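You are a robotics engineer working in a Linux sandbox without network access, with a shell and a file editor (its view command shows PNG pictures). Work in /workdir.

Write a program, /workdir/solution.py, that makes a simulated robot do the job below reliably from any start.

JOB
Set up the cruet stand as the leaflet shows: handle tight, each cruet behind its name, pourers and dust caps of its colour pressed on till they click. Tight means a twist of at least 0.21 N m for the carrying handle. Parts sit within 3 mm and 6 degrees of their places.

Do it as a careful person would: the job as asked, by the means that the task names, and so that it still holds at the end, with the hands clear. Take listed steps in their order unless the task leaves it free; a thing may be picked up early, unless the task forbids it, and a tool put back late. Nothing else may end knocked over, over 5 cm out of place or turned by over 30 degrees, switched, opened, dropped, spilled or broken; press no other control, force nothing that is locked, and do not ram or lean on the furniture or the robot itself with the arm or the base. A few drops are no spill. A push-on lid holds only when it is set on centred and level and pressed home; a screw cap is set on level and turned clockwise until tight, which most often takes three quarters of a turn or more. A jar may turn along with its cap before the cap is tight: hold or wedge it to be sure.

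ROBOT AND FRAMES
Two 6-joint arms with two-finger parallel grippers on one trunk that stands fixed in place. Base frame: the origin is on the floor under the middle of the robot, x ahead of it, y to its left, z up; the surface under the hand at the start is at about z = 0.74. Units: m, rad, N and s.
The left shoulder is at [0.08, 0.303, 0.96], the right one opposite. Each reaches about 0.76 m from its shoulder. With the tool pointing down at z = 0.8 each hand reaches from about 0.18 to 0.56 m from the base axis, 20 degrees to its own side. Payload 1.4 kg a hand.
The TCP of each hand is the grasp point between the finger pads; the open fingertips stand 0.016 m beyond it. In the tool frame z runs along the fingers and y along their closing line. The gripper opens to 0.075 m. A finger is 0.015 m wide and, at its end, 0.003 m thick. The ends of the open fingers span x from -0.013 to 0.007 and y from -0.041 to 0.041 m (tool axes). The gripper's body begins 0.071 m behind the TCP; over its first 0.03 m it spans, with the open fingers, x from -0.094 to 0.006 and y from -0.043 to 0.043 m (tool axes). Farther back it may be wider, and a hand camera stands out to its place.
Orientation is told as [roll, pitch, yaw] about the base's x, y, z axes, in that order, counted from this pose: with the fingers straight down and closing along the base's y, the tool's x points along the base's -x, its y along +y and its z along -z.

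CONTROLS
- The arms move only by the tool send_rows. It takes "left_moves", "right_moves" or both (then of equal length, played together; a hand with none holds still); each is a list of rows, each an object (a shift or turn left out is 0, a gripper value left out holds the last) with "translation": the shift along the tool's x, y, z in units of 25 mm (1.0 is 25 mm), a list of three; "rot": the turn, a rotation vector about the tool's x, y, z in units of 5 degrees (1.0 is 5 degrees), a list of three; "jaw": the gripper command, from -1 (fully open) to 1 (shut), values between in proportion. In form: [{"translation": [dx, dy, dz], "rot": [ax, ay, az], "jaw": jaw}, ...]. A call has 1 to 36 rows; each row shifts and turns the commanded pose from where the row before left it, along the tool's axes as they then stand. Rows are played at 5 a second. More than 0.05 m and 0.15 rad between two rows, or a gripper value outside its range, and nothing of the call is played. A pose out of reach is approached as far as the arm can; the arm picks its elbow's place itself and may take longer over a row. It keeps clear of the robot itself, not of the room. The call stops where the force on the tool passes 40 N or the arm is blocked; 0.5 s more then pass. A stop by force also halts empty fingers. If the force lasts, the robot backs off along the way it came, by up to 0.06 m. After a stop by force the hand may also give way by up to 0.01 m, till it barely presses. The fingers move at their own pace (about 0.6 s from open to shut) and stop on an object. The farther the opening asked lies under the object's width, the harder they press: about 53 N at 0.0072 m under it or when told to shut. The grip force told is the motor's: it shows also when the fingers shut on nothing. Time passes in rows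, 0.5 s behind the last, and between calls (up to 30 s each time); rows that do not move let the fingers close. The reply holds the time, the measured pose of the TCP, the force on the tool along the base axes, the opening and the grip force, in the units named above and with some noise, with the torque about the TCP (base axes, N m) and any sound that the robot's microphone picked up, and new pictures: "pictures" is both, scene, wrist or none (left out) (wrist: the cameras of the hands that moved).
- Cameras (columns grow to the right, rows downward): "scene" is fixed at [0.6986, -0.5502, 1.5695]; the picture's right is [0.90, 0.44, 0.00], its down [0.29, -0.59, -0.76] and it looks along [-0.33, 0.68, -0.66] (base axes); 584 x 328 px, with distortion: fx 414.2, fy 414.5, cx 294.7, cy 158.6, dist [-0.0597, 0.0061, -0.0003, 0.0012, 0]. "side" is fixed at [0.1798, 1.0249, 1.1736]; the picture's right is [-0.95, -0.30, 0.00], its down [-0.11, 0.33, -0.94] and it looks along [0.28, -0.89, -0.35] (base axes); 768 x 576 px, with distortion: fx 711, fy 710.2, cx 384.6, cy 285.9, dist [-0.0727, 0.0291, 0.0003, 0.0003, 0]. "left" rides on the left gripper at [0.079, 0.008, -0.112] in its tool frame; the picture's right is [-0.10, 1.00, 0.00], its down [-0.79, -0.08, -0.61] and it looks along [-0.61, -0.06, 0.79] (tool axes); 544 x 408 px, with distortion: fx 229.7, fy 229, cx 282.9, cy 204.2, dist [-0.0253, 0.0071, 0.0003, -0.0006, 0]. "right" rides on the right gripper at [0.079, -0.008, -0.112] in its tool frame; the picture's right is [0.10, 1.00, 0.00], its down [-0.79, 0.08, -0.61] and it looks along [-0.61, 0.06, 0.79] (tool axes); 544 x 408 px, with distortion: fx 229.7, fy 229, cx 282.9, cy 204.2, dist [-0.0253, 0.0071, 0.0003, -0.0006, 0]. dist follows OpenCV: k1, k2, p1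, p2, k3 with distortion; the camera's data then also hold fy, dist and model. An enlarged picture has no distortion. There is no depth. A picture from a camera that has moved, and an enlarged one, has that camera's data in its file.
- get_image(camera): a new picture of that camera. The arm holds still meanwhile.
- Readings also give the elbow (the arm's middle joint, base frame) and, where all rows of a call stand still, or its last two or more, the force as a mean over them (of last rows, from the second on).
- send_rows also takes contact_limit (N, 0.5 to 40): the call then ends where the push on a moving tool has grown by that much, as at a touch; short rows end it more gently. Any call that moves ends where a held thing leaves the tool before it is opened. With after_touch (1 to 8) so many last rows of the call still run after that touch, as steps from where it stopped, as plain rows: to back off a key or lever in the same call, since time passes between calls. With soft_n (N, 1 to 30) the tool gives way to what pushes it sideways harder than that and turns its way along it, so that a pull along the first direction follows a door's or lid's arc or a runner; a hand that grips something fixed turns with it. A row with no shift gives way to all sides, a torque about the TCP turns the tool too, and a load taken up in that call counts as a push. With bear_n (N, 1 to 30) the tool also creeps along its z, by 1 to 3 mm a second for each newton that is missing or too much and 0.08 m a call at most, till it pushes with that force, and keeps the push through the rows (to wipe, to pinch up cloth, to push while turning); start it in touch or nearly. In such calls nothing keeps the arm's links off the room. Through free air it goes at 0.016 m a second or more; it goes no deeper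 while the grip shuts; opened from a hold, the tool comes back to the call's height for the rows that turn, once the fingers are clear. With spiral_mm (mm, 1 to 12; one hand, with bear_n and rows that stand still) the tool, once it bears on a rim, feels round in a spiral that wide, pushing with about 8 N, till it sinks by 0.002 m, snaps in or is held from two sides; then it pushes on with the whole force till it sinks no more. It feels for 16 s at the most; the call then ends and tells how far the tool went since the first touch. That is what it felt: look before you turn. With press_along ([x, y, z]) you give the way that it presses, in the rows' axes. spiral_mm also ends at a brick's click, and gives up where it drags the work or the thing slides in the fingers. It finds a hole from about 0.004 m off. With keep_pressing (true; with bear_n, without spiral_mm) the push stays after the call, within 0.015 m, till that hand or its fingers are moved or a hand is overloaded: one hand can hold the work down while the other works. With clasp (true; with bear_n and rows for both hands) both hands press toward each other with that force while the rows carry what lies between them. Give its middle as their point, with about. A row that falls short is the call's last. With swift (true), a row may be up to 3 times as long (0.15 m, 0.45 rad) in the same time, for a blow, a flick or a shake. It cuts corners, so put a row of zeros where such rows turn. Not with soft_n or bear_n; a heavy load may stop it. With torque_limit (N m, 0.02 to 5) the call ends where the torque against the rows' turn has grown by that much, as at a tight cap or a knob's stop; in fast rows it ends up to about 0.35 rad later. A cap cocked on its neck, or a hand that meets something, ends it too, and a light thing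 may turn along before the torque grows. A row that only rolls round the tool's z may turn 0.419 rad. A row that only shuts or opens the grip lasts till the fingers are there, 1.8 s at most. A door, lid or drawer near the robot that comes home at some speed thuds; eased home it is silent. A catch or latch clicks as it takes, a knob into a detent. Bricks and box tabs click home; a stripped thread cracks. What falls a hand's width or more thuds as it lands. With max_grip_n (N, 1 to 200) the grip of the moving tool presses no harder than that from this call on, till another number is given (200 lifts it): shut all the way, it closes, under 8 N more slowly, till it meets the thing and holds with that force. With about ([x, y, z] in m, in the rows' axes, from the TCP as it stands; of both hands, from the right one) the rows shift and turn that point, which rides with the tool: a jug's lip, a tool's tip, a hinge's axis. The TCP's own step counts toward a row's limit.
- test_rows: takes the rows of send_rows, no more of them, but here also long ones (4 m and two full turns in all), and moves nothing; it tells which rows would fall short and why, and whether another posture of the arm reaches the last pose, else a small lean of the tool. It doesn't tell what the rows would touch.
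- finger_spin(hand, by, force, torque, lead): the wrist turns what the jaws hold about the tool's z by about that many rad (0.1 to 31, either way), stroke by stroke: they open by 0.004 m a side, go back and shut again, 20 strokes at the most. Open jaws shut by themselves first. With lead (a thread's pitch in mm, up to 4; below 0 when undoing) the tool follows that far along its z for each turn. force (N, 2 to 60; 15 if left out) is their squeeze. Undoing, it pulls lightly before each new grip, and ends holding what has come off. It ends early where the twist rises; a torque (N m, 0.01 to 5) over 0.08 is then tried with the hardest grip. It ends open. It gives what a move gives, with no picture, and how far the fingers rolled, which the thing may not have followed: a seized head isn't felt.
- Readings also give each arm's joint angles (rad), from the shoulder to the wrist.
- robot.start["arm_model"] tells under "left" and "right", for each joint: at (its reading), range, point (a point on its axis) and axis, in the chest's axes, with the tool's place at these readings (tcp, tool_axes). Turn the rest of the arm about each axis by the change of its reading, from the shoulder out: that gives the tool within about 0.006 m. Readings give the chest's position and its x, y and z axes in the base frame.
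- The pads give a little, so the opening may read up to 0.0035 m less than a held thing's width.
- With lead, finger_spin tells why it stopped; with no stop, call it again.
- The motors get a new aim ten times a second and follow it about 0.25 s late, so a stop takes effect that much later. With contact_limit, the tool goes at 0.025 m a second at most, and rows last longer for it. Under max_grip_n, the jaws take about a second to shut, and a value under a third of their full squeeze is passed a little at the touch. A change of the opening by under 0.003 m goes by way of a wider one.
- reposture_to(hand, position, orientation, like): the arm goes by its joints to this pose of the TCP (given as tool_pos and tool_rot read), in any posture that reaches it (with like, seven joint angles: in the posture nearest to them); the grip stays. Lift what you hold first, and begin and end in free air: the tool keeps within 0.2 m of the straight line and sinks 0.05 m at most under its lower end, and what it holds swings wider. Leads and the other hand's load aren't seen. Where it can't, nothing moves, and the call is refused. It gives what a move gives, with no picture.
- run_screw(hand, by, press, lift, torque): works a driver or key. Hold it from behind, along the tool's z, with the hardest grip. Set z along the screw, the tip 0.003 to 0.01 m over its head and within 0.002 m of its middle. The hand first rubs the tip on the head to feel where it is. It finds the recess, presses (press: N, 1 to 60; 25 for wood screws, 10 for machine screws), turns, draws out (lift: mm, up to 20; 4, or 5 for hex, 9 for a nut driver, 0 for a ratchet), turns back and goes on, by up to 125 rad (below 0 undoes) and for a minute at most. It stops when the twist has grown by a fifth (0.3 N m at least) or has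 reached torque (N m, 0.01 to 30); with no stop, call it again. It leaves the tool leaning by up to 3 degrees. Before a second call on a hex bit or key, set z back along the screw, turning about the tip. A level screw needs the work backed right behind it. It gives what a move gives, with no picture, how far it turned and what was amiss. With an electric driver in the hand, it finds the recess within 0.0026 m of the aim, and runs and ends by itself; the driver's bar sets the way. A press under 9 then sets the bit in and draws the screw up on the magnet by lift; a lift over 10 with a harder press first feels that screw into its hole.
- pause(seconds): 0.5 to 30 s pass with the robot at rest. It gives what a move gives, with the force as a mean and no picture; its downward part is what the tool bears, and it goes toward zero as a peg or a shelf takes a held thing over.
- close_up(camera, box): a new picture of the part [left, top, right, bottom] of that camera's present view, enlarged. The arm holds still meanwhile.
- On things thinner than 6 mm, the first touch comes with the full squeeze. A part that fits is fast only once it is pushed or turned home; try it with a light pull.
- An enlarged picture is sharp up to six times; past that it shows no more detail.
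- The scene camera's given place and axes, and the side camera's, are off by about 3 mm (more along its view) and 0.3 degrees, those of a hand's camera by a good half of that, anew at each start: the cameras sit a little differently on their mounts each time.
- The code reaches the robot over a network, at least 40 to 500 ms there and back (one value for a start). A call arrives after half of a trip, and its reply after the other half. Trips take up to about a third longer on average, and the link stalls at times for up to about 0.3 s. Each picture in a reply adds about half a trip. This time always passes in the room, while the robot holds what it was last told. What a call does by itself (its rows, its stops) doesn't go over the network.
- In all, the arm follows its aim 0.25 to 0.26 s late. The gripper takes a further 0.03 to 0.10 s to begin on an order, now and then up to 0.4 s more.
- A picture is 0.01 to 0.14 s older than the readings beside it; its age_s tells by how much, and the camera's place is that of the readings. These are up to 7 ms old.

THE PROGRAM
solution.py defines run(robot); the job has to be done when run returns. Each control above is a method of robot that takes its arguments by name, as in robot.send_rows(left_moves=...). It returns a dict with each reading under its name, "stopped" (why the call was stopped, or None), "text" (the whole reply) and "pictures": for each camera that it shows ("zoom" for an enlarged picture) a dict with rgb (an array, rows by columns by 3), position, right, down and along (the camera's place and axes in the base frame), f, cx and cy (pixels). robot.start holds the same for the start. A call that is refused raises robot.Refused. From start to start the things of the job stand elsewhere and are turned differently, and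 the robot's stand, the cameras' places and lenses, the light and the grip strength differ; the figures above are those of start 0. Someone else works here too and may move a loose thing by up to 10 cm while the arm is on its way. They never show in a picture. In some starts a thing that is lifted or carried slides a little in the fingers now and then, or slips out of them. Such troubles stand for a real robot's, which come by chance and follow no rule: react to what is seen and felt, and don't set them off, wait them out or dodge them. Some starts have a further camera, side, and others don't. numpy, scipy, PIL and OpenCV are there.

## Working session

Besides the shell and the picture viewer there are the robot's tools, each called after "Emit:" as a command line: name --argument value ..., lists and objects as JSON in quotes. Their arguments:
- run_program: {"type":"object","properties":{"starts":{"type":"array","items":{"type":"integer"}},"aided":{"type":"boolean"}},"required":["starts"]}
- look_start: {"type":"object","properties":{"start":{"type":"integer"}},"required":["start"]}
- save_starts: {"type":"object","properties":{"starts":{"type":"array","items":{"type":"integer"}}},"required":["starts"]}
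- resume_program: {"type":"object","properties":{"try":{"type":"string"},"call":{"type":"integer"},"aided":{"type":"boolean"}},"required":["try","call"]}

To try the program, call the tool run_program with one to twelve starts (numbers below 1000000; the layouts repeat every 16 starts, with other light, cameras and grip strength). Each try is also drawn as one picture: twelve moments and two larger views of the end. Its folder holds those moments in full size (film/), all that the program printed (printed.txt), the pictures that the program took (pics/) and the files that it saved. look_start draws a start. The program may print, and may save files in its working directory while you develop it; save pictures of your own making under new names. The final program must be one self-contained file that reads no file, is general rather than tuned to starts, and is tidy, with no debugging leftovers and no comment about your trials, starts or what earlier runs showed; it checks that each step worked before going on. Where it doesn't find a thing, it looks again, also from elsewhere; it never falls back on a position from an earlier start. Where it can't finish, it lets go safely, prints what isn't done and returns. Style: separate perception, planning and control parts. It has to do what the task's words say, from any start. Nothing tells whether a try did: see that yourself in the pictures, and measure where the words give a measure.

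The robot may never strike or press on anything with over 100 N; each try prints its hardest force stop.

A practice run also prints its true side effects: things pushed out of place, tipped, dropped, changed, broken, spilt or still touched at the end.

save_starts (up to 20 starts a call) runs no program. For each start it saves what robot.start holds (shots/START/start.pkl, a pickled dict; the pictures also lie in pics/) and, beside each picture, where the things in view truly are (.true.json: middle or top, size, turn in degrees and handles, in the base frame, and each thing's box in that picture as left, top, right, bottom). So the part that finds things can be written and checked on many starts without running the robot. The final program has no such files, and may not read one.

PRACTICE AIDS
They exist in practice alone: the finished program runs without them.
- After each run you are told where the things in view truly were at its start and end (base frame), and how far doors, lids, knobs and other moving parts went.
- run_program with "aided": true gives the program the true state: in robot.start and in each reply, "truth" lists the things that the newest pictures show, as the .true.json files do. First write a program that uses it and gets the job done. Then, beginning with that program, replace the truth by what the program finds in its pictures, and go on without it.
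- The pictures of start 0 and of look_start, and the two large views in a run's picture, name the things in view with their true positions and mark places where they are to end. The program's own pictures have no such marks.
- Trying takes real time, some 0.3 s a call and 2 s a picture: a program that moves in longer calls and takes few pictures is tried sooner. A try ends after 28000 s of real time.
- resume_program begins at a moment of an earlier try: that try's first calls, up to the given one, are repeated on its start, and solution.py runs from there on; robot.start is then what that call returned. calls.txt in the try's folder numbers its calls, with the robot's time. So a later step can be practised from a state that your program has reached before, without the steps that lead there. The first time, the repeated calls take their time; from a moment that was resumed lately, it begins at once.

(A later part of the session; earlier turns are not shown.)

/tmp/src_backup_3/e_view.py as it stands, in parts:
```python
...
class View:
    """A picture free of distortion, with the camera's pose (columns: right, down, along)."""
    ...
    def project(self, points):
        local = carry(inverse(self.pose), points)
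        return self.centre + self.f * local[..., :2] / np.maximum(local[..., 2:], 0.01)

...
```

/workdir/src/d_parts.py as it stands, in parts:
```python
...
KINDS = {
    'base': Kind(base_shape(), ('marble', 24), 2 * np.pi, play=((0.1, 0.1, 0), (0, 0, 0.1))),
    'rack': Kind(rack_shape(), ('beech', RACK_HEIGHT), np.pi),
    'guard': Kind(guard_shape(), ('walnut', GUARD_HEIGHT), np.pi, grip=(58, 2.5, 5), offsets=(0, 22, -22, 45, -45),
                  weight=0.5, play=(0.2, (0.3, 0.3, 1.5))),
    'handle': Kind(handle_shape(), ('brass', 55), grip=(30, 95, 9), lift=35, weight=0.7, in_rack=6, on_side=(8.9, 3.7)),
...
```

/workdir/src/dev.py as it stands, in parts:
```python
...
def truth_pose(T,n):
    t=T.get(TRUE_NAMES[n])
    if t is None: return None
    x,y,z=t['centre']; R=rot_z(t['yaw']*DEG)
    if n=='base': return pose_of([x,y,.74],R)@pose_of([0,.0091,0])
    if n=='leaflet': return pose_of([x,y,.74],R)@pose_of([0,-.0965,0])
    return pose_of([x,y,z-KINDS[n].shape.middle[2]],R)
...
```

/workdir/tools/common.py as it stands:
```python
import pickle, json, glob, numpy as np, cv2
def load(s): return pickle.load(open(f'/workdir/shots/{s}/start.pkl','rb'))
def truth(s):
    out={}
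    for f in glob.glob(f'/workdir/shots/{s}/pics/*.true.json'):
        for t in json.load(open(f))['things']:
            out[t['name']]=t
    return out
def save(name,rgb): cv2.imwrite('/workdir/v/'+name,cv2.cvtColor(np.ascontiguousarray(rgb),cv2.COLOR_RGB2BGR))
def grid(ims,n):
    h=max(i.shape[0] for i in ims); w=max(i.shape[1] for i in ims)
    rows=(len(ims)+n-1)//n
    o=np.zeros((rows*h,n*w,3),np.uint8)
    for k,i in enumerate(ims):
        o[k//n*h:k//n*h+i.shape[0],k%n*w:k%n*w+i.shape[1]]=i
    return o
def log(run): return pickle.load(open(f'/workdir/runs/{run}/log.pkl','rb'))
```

View /workdir/v/a.jpg

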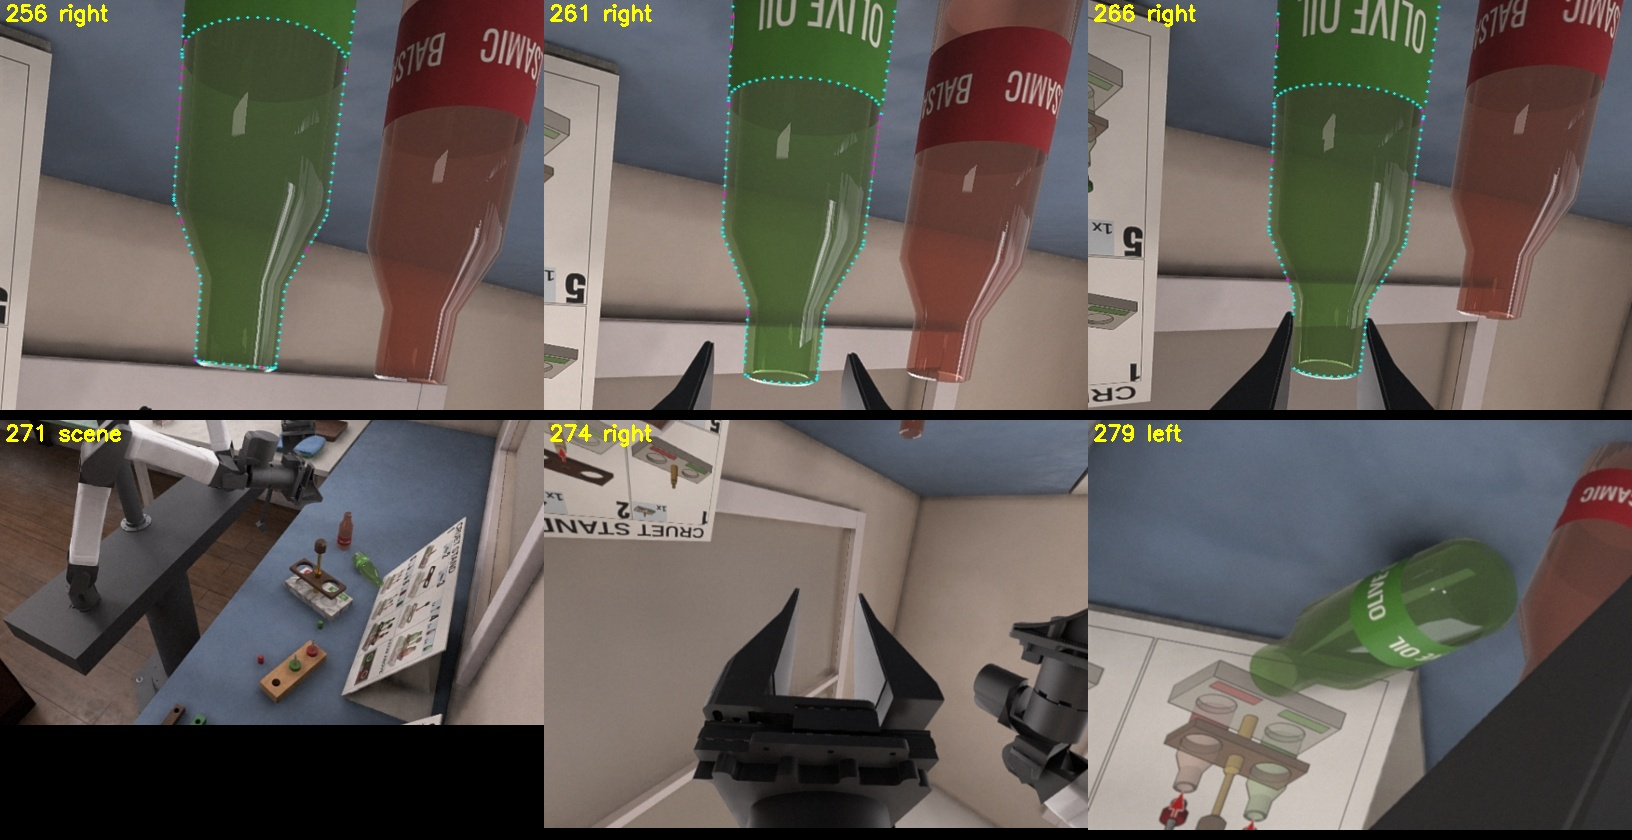

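```bash
cd /workdir; awk -F'[][]' '$2>=77 && $2<=260' runs/014_start36/dbg.txt | grep -v '   fit' | cut -c1-200 | head -50; cat tools/planoff.py tools/lib.py
```

```text
[77] SETBACK stopped in row 8 (right hand): the held thing left the tool; the commanded pose is now the measured one
[77] recover False
[84] notice_moves -> ['handle']
[88] choose handle ['side', 'scene'] [([0.261, -0.373, 0.749], 86), ([0.261, -0.373, 0.749], 86), ([0.224, -0.259, 0.749], 86), ([0.224, -0.259, 0.749], 86)]
[90] find_again -> handle  [ 0.26 -0.37  0.75] lean 86 err [-1.  -0.6 -0.3]
[90] pick handle right tilt 1.50
[93] notice_moves -> []
[102] pick -> w 0.0285
[102] set_down [ 0.26 -0.37  0.75]
[106] press -> 1.5 0 F [1.6, -0.1, 0.2] thud handle off [-69.9 417.4 -73.8] turn [82.4 23.4 -1.2] fast False TRUE ([-21.3, -363.1, -129.0], 86, -161.0)
[109] SETBACK the handle has been put down anew
[113] notice_moves -> ['handle']
[117] choose handle ['right', 'side'] [([0.262, -0.371, 0.749], 86), ([0.262, -0.371, 0.749], 86), ([0.228, -0.256, 0.749], 86), ([0.228, -0.256, 0.749], 86)]
[119] find_again -> handle  [ 0.26 -0.37  0.75] lean 86 err [-0.8 -2.2 -0.7]
[119] pick handle right tilt 1.50
[122] notice_moves -> []
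[133] pick -> w 0.0285
[133] set_down [ 0.26 -0.37  0.75]
[137] press -> 1.5 0 F [-0.2, 0.0, -0.4] thud handle off [-71.7 417.1 -73.3] turn [82.2 24.8 -0.6] fast False TRUE ([-20.3, -364.1, -129.0], 86, -161.0)
[140] SETBACK the handle has been put down anew
[144] notice_moves -> ['handle']
[148] choose handle ['right', 'scene'] [([0.264, -0.369, 0.749], 86), ([0.264, -0.369, 0.749], 86), ([0.226, -0.255, 0.749], 86), ([0.226, -0.255, 0.749], 86)]
[150] find_again -> handle  [ 0.26 -0.37  0.75] lean 85 err [-0.8 -2.2 -0.5]
[150] pick handle left tilt 0.90
[154] notice_moves -> []
[169] pick -> w 0.0285
[169] set_down [ 0.26 -0.37  0.75]
[174] press -> 1.5 0 F [0.2, 0.5, -1.6]  handle off [-73.4 416.3 -70.6] turn [80.6 27.9  3.2] fast False TRUE ([-22.3, -359.1, -125.0], 85, -161.0)
[177] SETBACK the handle has been put down anew
[181] notice_moves -> ['handle']
[185] choose handle ['left', 'side'] [([0.261, -0.368, 0.749], 86), ([0.227, -0.253, 0.749], 86)]
[187] find_again -> handle  [ 0.26 -0.37  0.75] lean 86 err [-1.6 -2.1 -0.4]
[187] pick handle left tilt 0.90
[191] notice_moves -> []
[203] pick -> w 0.0285
[203] set_down [ 0.28 -0.31  0.75]
[210] press -> 1.5 0 F [-1.1, 3.5, -0.6]  handle off [-80.5 353.2 -74.4] turn [ 86.8 -16.5 -45.1] fast False TRUE ([-3.3, -303.1, -128.0], 88, -162.0)
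[213] SETBACK the handle has been put down anew
[217] notice_moves -> ['handle']
[221] choose handle ['left', 'scene'] [([0.283, -0.313, 0.749], 86), ([0.252, -0.197, 0.749], 86)]
[223] find_again -> handle  [ 0.28 -0.31  0.75] lean 86 err [-0.4 -1.9 -0.4]
[223] pick handle right tilt 1.05
[228] notice_moves -> []
[240] pick -> w 0.0289
[246] bring_over -> handle off [-6.  -4.7 30.5] turn [ 0.1  2.  -0. ] fast False TRUE ([4.7, 3.9, 30.0], 2, -116.0) 
[260] press -> 3 0 F [2.4, 0.6, 2.0]  handle off [-0.  -0.8 12.7] turn [ 1.  -0.8  0. ] fast False TRUE ([3.7, 2.9, 12.0], 1, -116.0)
from lib import *
rng=np.random.default_rng(int(sys.argv[1]))
for s in map(int,sys.argv[2:]) if len(sys.argv)>2 else range(16):
    st=load(s); T=truth(s); W=World(NS(start=st)); t0=time.time(); J=Job(W)
    for h in W.hands:
        sg=rng.choice([-1,1]); e=np.zeros(12); e[3]=sg*4.5*DEG; e[4:6]=rng.normal(0,2.5*DEG,2); h.joints.restore(e,0); h.root.local=shifted(h.root.local,[sg*.018,0,0])
    for n in KINDS:
        p=truth_pose(T,n)
        if p is not None and n!='other leaflet': W.parts[n].put(None,p,spread(1,1))
    out=[]
    def go(h,P):
        r=plan_route(J.room(h),h.tool.pose,P,J.rng); h.joints.read(h.angles_for(P)); return None if r is None else len(r)
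    for part,seat in W.seats.items():
        n=part.name; oth=W.others(part); r=plan_transfer(W.hands,part,seat,oth)
        if r is None: out.append(n+' NONE')
        else:
            h,g,at=r; P=part.pose@g; pc=pick_costs(h,part,g,oth)[1]; sides,a,c=best_side(h,part,g,seat,oth)
            r0=go(h.other,plan_retreat(h.other,[P,*at]))
            h.opening=approach_opening(part.kind); r1=go(h,backed_off(P,HOVER)); h.joints.read(h.angles_for(raised(P,part.kind.lift))); h.opening=part.kind.width; h.load=part; part.attach(h.tool,inverse(g),spread(1,1)); r2=go(h,raised(at[0],seat.depth+LEAD_IN))
            lo=plan_lookout(h.other,seat,W.others(),at)
            if lo is not None: go(h.other,lo)
            h.load=None; h.joints.read(h.angles_for(backed_off(at[0],HOVER)))
            out.append(f"{h.name[0]}{np.pi-lean_of(g):.2f}/{pc.min():.1f}/{c:.1f}"+('' if None not in (r0,r1,r2) else f' ROUTE{r0,r1,r2}')+(' NOLOOK' if lo is None else ''))
        part.attach(seat.host,seat.local,spread(1,1))
    print(s,' '.join(out),round(time.time()-t0),flush=True)
from common import *
import sys,os,time
for f in sorted(glob.glob('/workdir/src/[a-z]_*.py')): exec(compile(open(f).read(),f,'exec'))
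exec(open('/workdir/src/dev.py').read())
from types import SimpleNamespace as NS
def meta(run): return pickle.load(open(f'/workdir/runs/{run}/meta.pkl','rb'))
def truths(L):
    T={}; out=[]
    for n,k,r in L:
        T=dict(T)
        for t in r.get('truth') or []: T[t['name']]=t
        out.append(T)
    return out
```

```bash
cd /workdir; cat src/g_search.py; cat src/a_geometry.py | sed -n 1,100p
```

```text
# ======================================================================================
# Perception: searching wide views for a thing
# ======================================================================================

SEARCH_AREA = np.array([[0.08, -0.75], [0.92, 0.75]])


def template(view, bodies):
    """Points that the bodies would show and points just beside them, with surfaces and signed weights."""
    corners = view.project(np.vstack([carry(pose, shape.skin) for shape, pose in bodies]))
    low, high = np.clip([corners.min(axis=0), corners.max(axis=0)], -view.size, 2 * view.size)
    step = max(np.sqrt(np.prod(high - low) / 600), 0.8)
    gap = max(1.5, 2 / step)
    pixels = np.stack(np.meshgrid(*(np.arange(a - 2 * gap * step, b + 2 * gap * step, step) for a, b in zip(low, high))), axis=-1)
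    depth, surface = cast_rays(view, pixels, bodies)
    if np.isinf(depth).all():
        return np.zeros((0, 3)), np.zeros(0, int), np.zeros(0)
    distance, nearest = distance_transform_edt(np.isinf(depth), return_indices=True)
    depth, surface = depth[tuple(nearest)], surface[tuple(nearest)]
    points = view.pose[:3, 3] + view.rays(pixels) * depth[..., None]
    groups = []
    for region, count, total in ((distance == 0, 130, 1), ((distance > 0.7 * gap) & (distance <= 2 * gap), 70, -2)):
        chosen = np.flatnonzero(region)
        chosen = chosen[np.linspace(0, len(chosen) - 1, min(count, len(chosen))).astype(int)]
        surfaces = surface.ravel()[chosen]
        weights = np.bincount(surfaces)[surfaces] ** -0.5
        groups.append((points.reshape(-1, 3)[chosen], surfaces, total * weights / weights.sum()))
    return tuple(np.concatenate(column) for column in zip(*groups))


class Evidence:
    """What a wide view shows beyond the table and the known bodies."""

    def __init__(self, view, known):
        self.view, self.charts = view, {}
        depth, surface = cast_rays(view, view.coarse_pixels(2), known)
        self.depth = np.minimum(view.enlarged(depth), view.blind)
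        self.explained = view.surface_map(SURFACE['table'])
        for shown in np.unique(surface):
            region = view.enlarged(cv2.dilate(np.uint8(surface == shown), np.ones((3, 3))))
            self.explained = np.maximum(self.explained, region * view.surface_map(shown))

    def chart(self, surface):
        """How much better the surface explains each pixel than what is known does."""
        if surface not in self.charts:
            self.charts[surface] = self.view.surface_map(surface) - self.explained
        return self.charts[surface]

    def lookup(self, points):
        """The points' pixels (row, column) and whether they are in plain sight."""
        local = carry(inverse(self.view.pose), points)
        pixels = self.view.centre + self.view.f * local[..., :2] / np.maximum(local[..., 2:], 0.01)
        columns, rows = np.moveaxis(np.clip(pixels + 0.5, 0, self.view.size - 1).astype(int), -1, 0)
        return rows, columns, self.view.shows(pixels) & (local[..., 2] > 0.03) & (local[..., 2] < self.depth[rows, columns] + 0.004)

    def promise(self, surface, points, size):
        """How much a patch of the surface of about that size (m) stands out at each point."""
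        blur = np.clip(size / self.view.pixel_size(points.mean(axis=0)), 1, 20)
        near, far = (cv2.GaussianBlur(np.maximum(self.chart(surface), 0), (0, 0), k * blur) for k in (1, 3))
        rows, columns, seen = self.lookup(points)
        return seen * np.maximum(near - 0.8 * far, 0)[rows, columns]

    def scores(self, bodies, shifts):
        """For each shift of the bodies, from -1 (bare table) to 1: how plainly the view shows them there."""
        points, surfaces, weights = template(self.view, bodies)
        rows, columns, seen = self.lookup(points + shifts[:, None])
        values = np.zeros(seen.shape, np.float32)
        for surface in np.unique(surfaces):
            group = surfaces == surface
            values[:, group] = self.chart(surface)[rows[:, group], columns[:, group]]
        return (np.where(weights > 0, values, np.maximum(values, 0)) * seen) @ weights


def square_grid(low, high, step):
    ticks = [np.arange(a, b + 1e-9, step) for a, b in zip(low, high)]
    return np.stack(np.meshgrid(*ticks, [0.0]), axis=-1).reshape(-1, 3)


def search(evidences, kind, rest, area=SEARCH_AREA, riders=()):
    """The best scores in the area, each with its pose, for a thing that rests in a given way.

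    rest is its pose with its middle over the origin; riders are the shapes on it with their poses in its frame."""
    step = max(0.12 * kind.shape.radius, 3 * MM)
    first, last = kind.facing if lean_of(rest) < 0.5 else (0, 2 * np.pi)
    yaws = np.arange(first, last + 1e-6, 15 * DEG)

    def best_of(places, yaws, chosen):
        centre, found = places.mean(axis=0), []
        for yaw in yaws:
            pose = pose_of(centre, rot_z(yaw)) @ rest
            bodies = [(kind.shape, pose)] + [(shape, pose @ local) for shape, local in riders]
            scores = sum(evidences[index].scores(bodies, places - centre) for index in chosen)
            found.append((scores.max(), tuple(places[scores.argmax()]), yaw))
        return max(found)

    places = square_grid(*area, step)
    promises = np.array([evidence.promise(kind.key, places + UP * carry(rest, kind.mark)[2], 2 * step) for evidence in evidences])
    promise = promises.sum(axis=0)
    cells = np.unique(np.floor(places / max(0.12, 8 * step)), axis=0, return_inverse=True)[1].ravel()
    likely = promise >= 0.15 * promise.max()
    rough = []
    for cell in sorted(np.unique(cells[likely]), key=lambda cell: promise[cells == cell].max())[-20:]:
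        within = likely & (cells == cell)
        rough.append(best_of(places[within], yaws, np.argsort(promises[:, within].max(axis=1))[-3:]))
    results = []
    for found in sorted(rough)[-4:]:
        for share in (1 / 2, 1 / 6):
            _, place, yaw = found
            turns = yaw + np.arange(-2, 3) * share * 10 * DEG if len(yaws) > 1 else yaws
            found = best_of(square_grid((-3, -3), (3, 3), 1) * share * step + place, turns, range(len(evidences)))
        results.append((found[0], pose_of(found[1], rot_z(found[2])) @ rest))
    return sorted(results, key=lambda result: -result[0])
from functools import lru_cache
from itertools import product

import cv2
import numpy as np
from scipy.ndimage import distance_transform_edt
from scipy.sparse.csgraph import dijkstra
from scipy.spatial import ConvexHull
from scipy.spatial.transform import Rotation

MM = 0.001
DEG = np.pi / 180
UP = np.array([0.0, 0.0, 1.0])


# ======================================================================================
# Geometry: poses are 4 x 4 matrices in the robot's base frame
# ======================================================================================

def rot_x(a):
    c, s = np.cos(a), np.sin(a)
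    return np.array([[1, 0, 0], [0, c, -s], [0, s, c]])


def rot_y(a):
    c, s = np.cos(a), np.sin(a)
    return np.array([[c, 0, s], [0, 1, 0], [-s, 0, c]])


def rot_z(a):
    c, s = np.cos(a), np.sin(a)
    return np.array([[c, -s, 0], [s, c, 0], [0, 0, 1]])


def rot_of(vector):
    return cv2.Rodrigues(np.array(vector, float))[0]


def vector_of(rotation):
    return Rotation.from_matrix(rotation).as_rotvec()


def pose_of(position=(0, 0, 0), rotation=np.eye(3)):
    pose = np.eye(4)
    pose[:3, :3], pose[:3, 3] = rotation, position
    return pose


def inverse(pose):
    return pose_of(-pose[:3, :3].T @ pose[:3, 3], pose[:3, :3].T)


def carry(pose, points):
    return np.asarray(points) @ pose[:3, :3].T + pose[:3, 3]


def shifted(pose, shift):
    return pose_of(pose[:3, 3] + shift, pose[:3, :3])


def raised(pose, height):
    return shifted(pose, UP * height)


def nudged(pose, step):
    """The pose shifted by step[:3] and turned by step[3:] about its own origin."""
    return pose_of(pose[:3, 3] + step[:3], rot_of(step[3:]) @ pose[:3, :3])


def step_between(start, end):
    return np.r_[end[:3, 3] - start[:3, 3], vector_of(end[:3, :3] @ start[:3, :3].T)]


def spin(angle):
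    return pose_of(rotation=rot_z(angle))


def turned_about(axis, angle, pose):
    """The pose turned about the upright through a point."""
    return pose_of(axis) @ spin(angle) @ pose_of(-axis) @ pose


def unit(vector):
    return vector / max(norm(vector), 1e-12)


def yaw_of(pose):
    return np.arctan2(pose[1, 0], pose[0, 0])


def lean_of(pose):
    return np.arccos(np.clip(pose[2, 2], -1, 1))


def wrap(angle, period=2 * np.pi):
    return (angle + period / 2) % period - period / 2


def norm(vectors):
    return np.linalg.norm(vectors, axis=-1)
```

```bash
cd /workdir/tools; cat > layouts.py <<'E'
from lib import *
ims=[]
for s in (0,2,7,9,13,14):
    st=load(s); im=np.ascontiguousarray(st['pictures']['scene']['rgb'][:,:,::-1]); V=View(st['pictures']['scene'])
    im=np.ascontiguousarray(V.rgb[:,:,::-1].astype(np.uint8))
    for x in np.arange(.2,.71,.1):
        for y in np.arange(-.4,.41,.1):
            p=V.project(np.array([x,y,.74])); cv2.circle(im,(int(p[0]),int(p[1])),2,(0,255,255) if abs(x-.3)>.01 else (255,0,255),-1)
    cv2.putText(im,str(s),(5,20),0,.7,(0,255,255),2); ims.append(cv2.resize(im,(584,328)))
cv2.imwrite('/workdir/v/a.jpg',np.vstack([np.hstack(ims[i:i+3]) for i in (0,3)]))
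for s in range(16):
    T=truth(s); P={n:truth_pose(T,n) for n in KINDS if 'leaflet' not in n}; xy=np.array([p[:2,3] for p in P.values() if p is not None]); print(s,np.round(P['base'][:2,3],2),np.round(xy.min(0),2),np.round(xy.max(0),2))
E
python layouts.py
```

```text
0 [0.46 0.49] [ 0.3  -0.09] [0.57 0.49]
1 [0.39 0.17] [ 0.38 -0.27] [0.57 0.21]
2 [0.41 0.06] [ 0.28 -0.21] [0.48 0.3 ]
3 [0.48 0.04] [ 0.34 -0.28] [0.66 0.24]
4 [0.27 0.05] [ 0.24 -0.29] [0.46 0.16]
5 [ 0.4  -0.07] [ 0.4  -0.29] [0.58 0.33]
6 [0.42 0.12] [ 0.23 -0.18] [0.47 0.39]
7 [0.44 0.08] [ 0.28 -0.2 ] [0.55 0.3 ]
8 [0.31 0.05] [ 0.29 -0.15] [0.51 0.38]
9 [0.43 0.07] [ 0.23 -0.21] [0.46 0.4 ]
10 [0.46 0.05] [ 0.3  -0.23] [0.55 0.35]
11 [0.46 0.05] [ 0.28 -0.24] [0.46 0.42]
12 [0.53 0.11] [ 0.34 -0.19] [0.55 0.39]
13 [0.47 0.14] [ 0.31 -0.17] [0.52 0.41]
14 [0.53 0.03] [ 0.32 -0.25] [0.75 0.23]
15 [0.51 0.06] [ 0.35 -0.24] [0.58 0.31]
```

View /workdir/v/a.jpg

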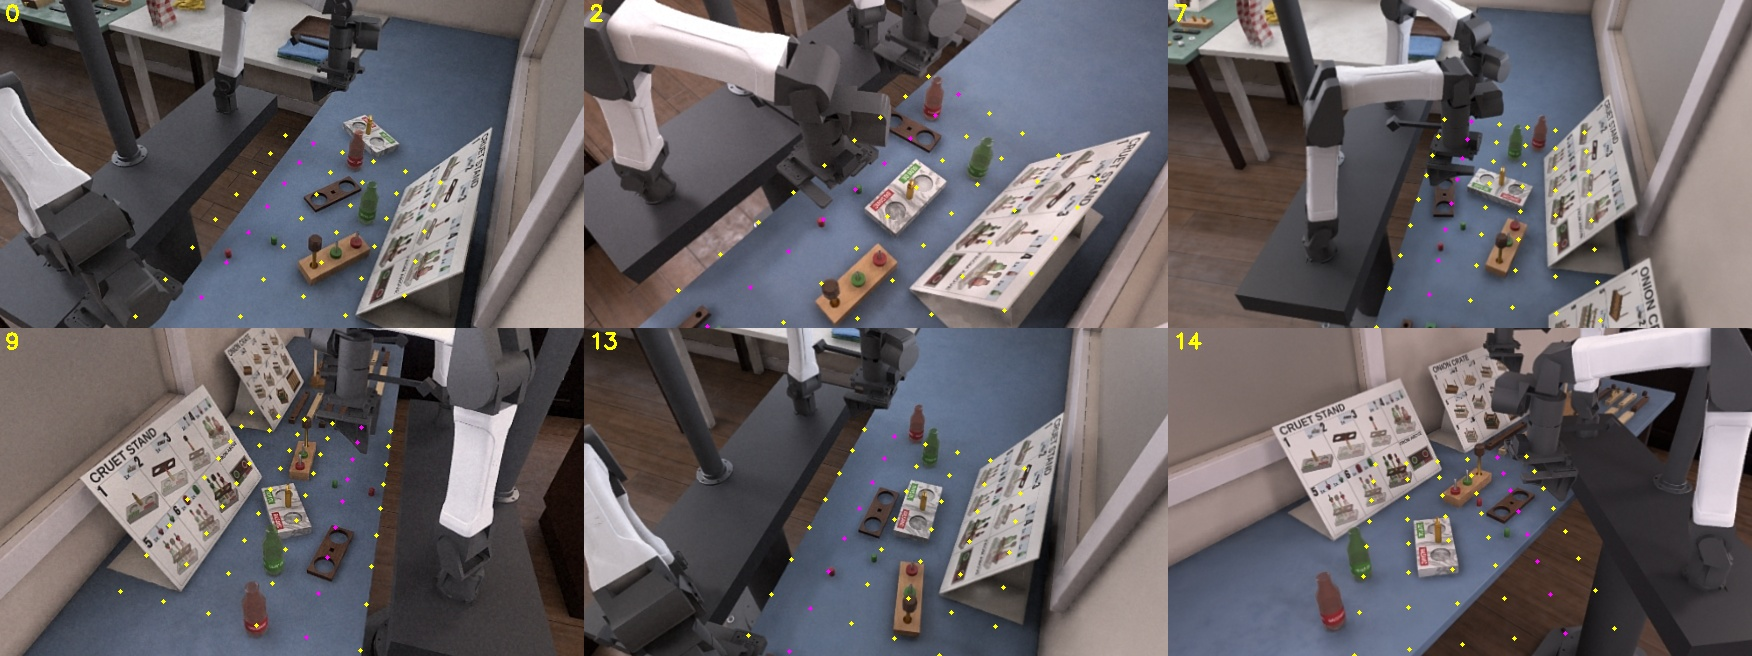

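```bash
cd /workdir; cp -r src /tmp/src_backup_4; cat tools/ed.py; cat src/c_shapes.py | sed -n 1,75p; cat build.sh
```

```text
def sub(p,pairs):
    p='/workdir/'+p; s=open(p).read()
    for a,b in pairs:
        assert s.count(a)>=1,(p,a); s=s.replace(a,b)
    open(p,'w').write(s)
def between(p,a,b,new):
    p='/workdir/'+p; s=open(p).read(); i=s.index(a); j=len(s) if b is None else s.index(b,i); open(p,'w').write(s[:i]+new+s[j:])


# ======================================================================================
# Perception: solid models
# ======================================================================================

# Looks of each surface, as (log red/green, log blue/green, log brightness): mean and spread.
PALETTE = {
    'table': ((-0.12, 0.17, 4.62), (0.06, 0.06, 0.45)),
    'gripper': ((0.02, 0.04, 4.02), (0.06, 0.06, 0.40)),
    'marble': ((0.04, 0.00, 5.12), (0.05, 0.05, 0.30)),
    'marble side': ((0.03, 0.02, 4.65), (0.06, 0.06, 0.40)),
    'green': ((-0.37, -0.54, 4.32), (0.15, 0.20, 0.45)),
    'red': ((0.85, 0.05, 4.20), (0.25, 0.10, 0.48)),
    'green glass': ((-0.13, -0.25, 4.43), (0.11, 0.14, 0.32)),
    'red glass': ((0.27, -0.04, 4.42), (0.14, 0.07, 0.32)),
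    'brass': ((0.29, -0.83, 4.32), (0.11, 0.28, 0.55)),
    'walnut': ((0.26, -0.12, 4.15), (0.09, 0.08, 0.40)),
    'walnut side': ((0.23, -0.09, 3.77), (0.09, 0.08, 0.40)),
    'beech': ((0.30, -0.30, 4.85), (0.08, 0.10, 0.35)),
    'beech side': ((0.29, -0.30, 4.43), (0.08, 0.10, 0.35)),
    'steel': ((0.02, 0.03, 4.30), (0.08, 0.07, 0.60)),
    'rubber': ((0.02, 0.07, 3.73), (0.07, 0.07, 0.40)),
    'paper': ((0.04, -0.01, 5.08), (0.06, 0.05, 0.35)),
}
SURFACE = {name: index for index, name in enumerate(PALETTE)}
SURFACE_MEAN = np.array([mean for mean, _ in PALETTE.values()], np.float32)
SURFACE_SPREAD = np.array([spread for _, spread in PALETTE.values()], np.float32)


class Shape:
    """A rigid model, built from sizes in mm: surfaces and edges to be seen, and solids to keep clear of."""

    def __init__(self):
        self.faces, self.cones, self.holes, self.lines, self.rings = [], [], [], [], []
        self.solids, self.skin = [], np.zeros((0, 3))

    def solid_box(self, half_x, half_y, z0, z1, x=0, y=0, rotation=np.eye(3)):
        place = pose_of(rotation @ np.array([x, y, (z0 + z1) / 2]) * MM, rotation)
        half = np.array([half_x, half_y, (z1 - z0) / 2]) * MM
        self.solids.append((inverse(place), half))
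        ticks = [np.linspace(-size, size, 2 + int(size / 0.008)) for size in half]
        grid = np.stack(np.meshgrid(*ticks), axis=-1).reshape(-1, 3)
        return self.cover(carry(place, grid[np.isclose(np.abs(grid), half).sum(axis=1) >= 2]))

    def solid_rods(self, *rods, x=0, y=0):
        """Upright cylinders, each as (radius, bottom, top)."""
        ring = np.array([rot_z(angle)[:, 0] for angle in np.arange(10) * np.pi / 5])
        for radius, z0, z1 in np.array(rods) * MM:
            middle = np.array([x * MM, y * MM, (z0 + z1) / 2])
            self.solids.append((pose_of(-middle), np.array([radius, (z1 - z0) / 2])))
            for z in np.linspace(z0, z1, 2 + int((z1 - z0) / 0.02)):
                self.cover(ring * radius + (*middle[:2], z))
        return self

    def cover(self, points):
        self.skin = np.vstack([self.skin, points])
        self.low, self.high = self.skin.min(axis=0), self.skin.max(axis=0)
        self.middle, self.radius = (self.low + self.high) / 2, norm(self.high - self.low) / 2
        return self

    def distance(self, points):
        nearest = np.full(len(points), np.inf)
        for place, half in self.solids:
            local = np.abs(carry(place, points))
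            gaps = (local if len(half) == 3 else np.c_[norm(local[:, :2]), local[:, 2]]) - half
            nearest = np.minimum(nearest, norm(np.maximum(gaps, 0)) + np.minimum(gaps.max(axis=1), 0))
        return nearest

    def face(self, corner, side_a, side_b, surface, triangle=False):
        corner, side_a, side_b = (np.array(v) * MM for v in (corner, side_a, side_b))
        dual = np.linalg.inv(np.array([side_a, side_b, np.cross(side_a, side_b)]))
        self.faces.append((corner, dual, triangle, SURFACE[surface]))
        return self

#!/bin/bash
# build.sh EXP : development build ; build.sh final : the clean program
cd /workdir
if [ "$1" = final ]; then cat src/0_head.py src/[a-z]_*.py > solution.py; else cat src/[a-z]_*.py src/dev.py src/$1.py > solution.py; fi
python -m py_compile solution.py
```

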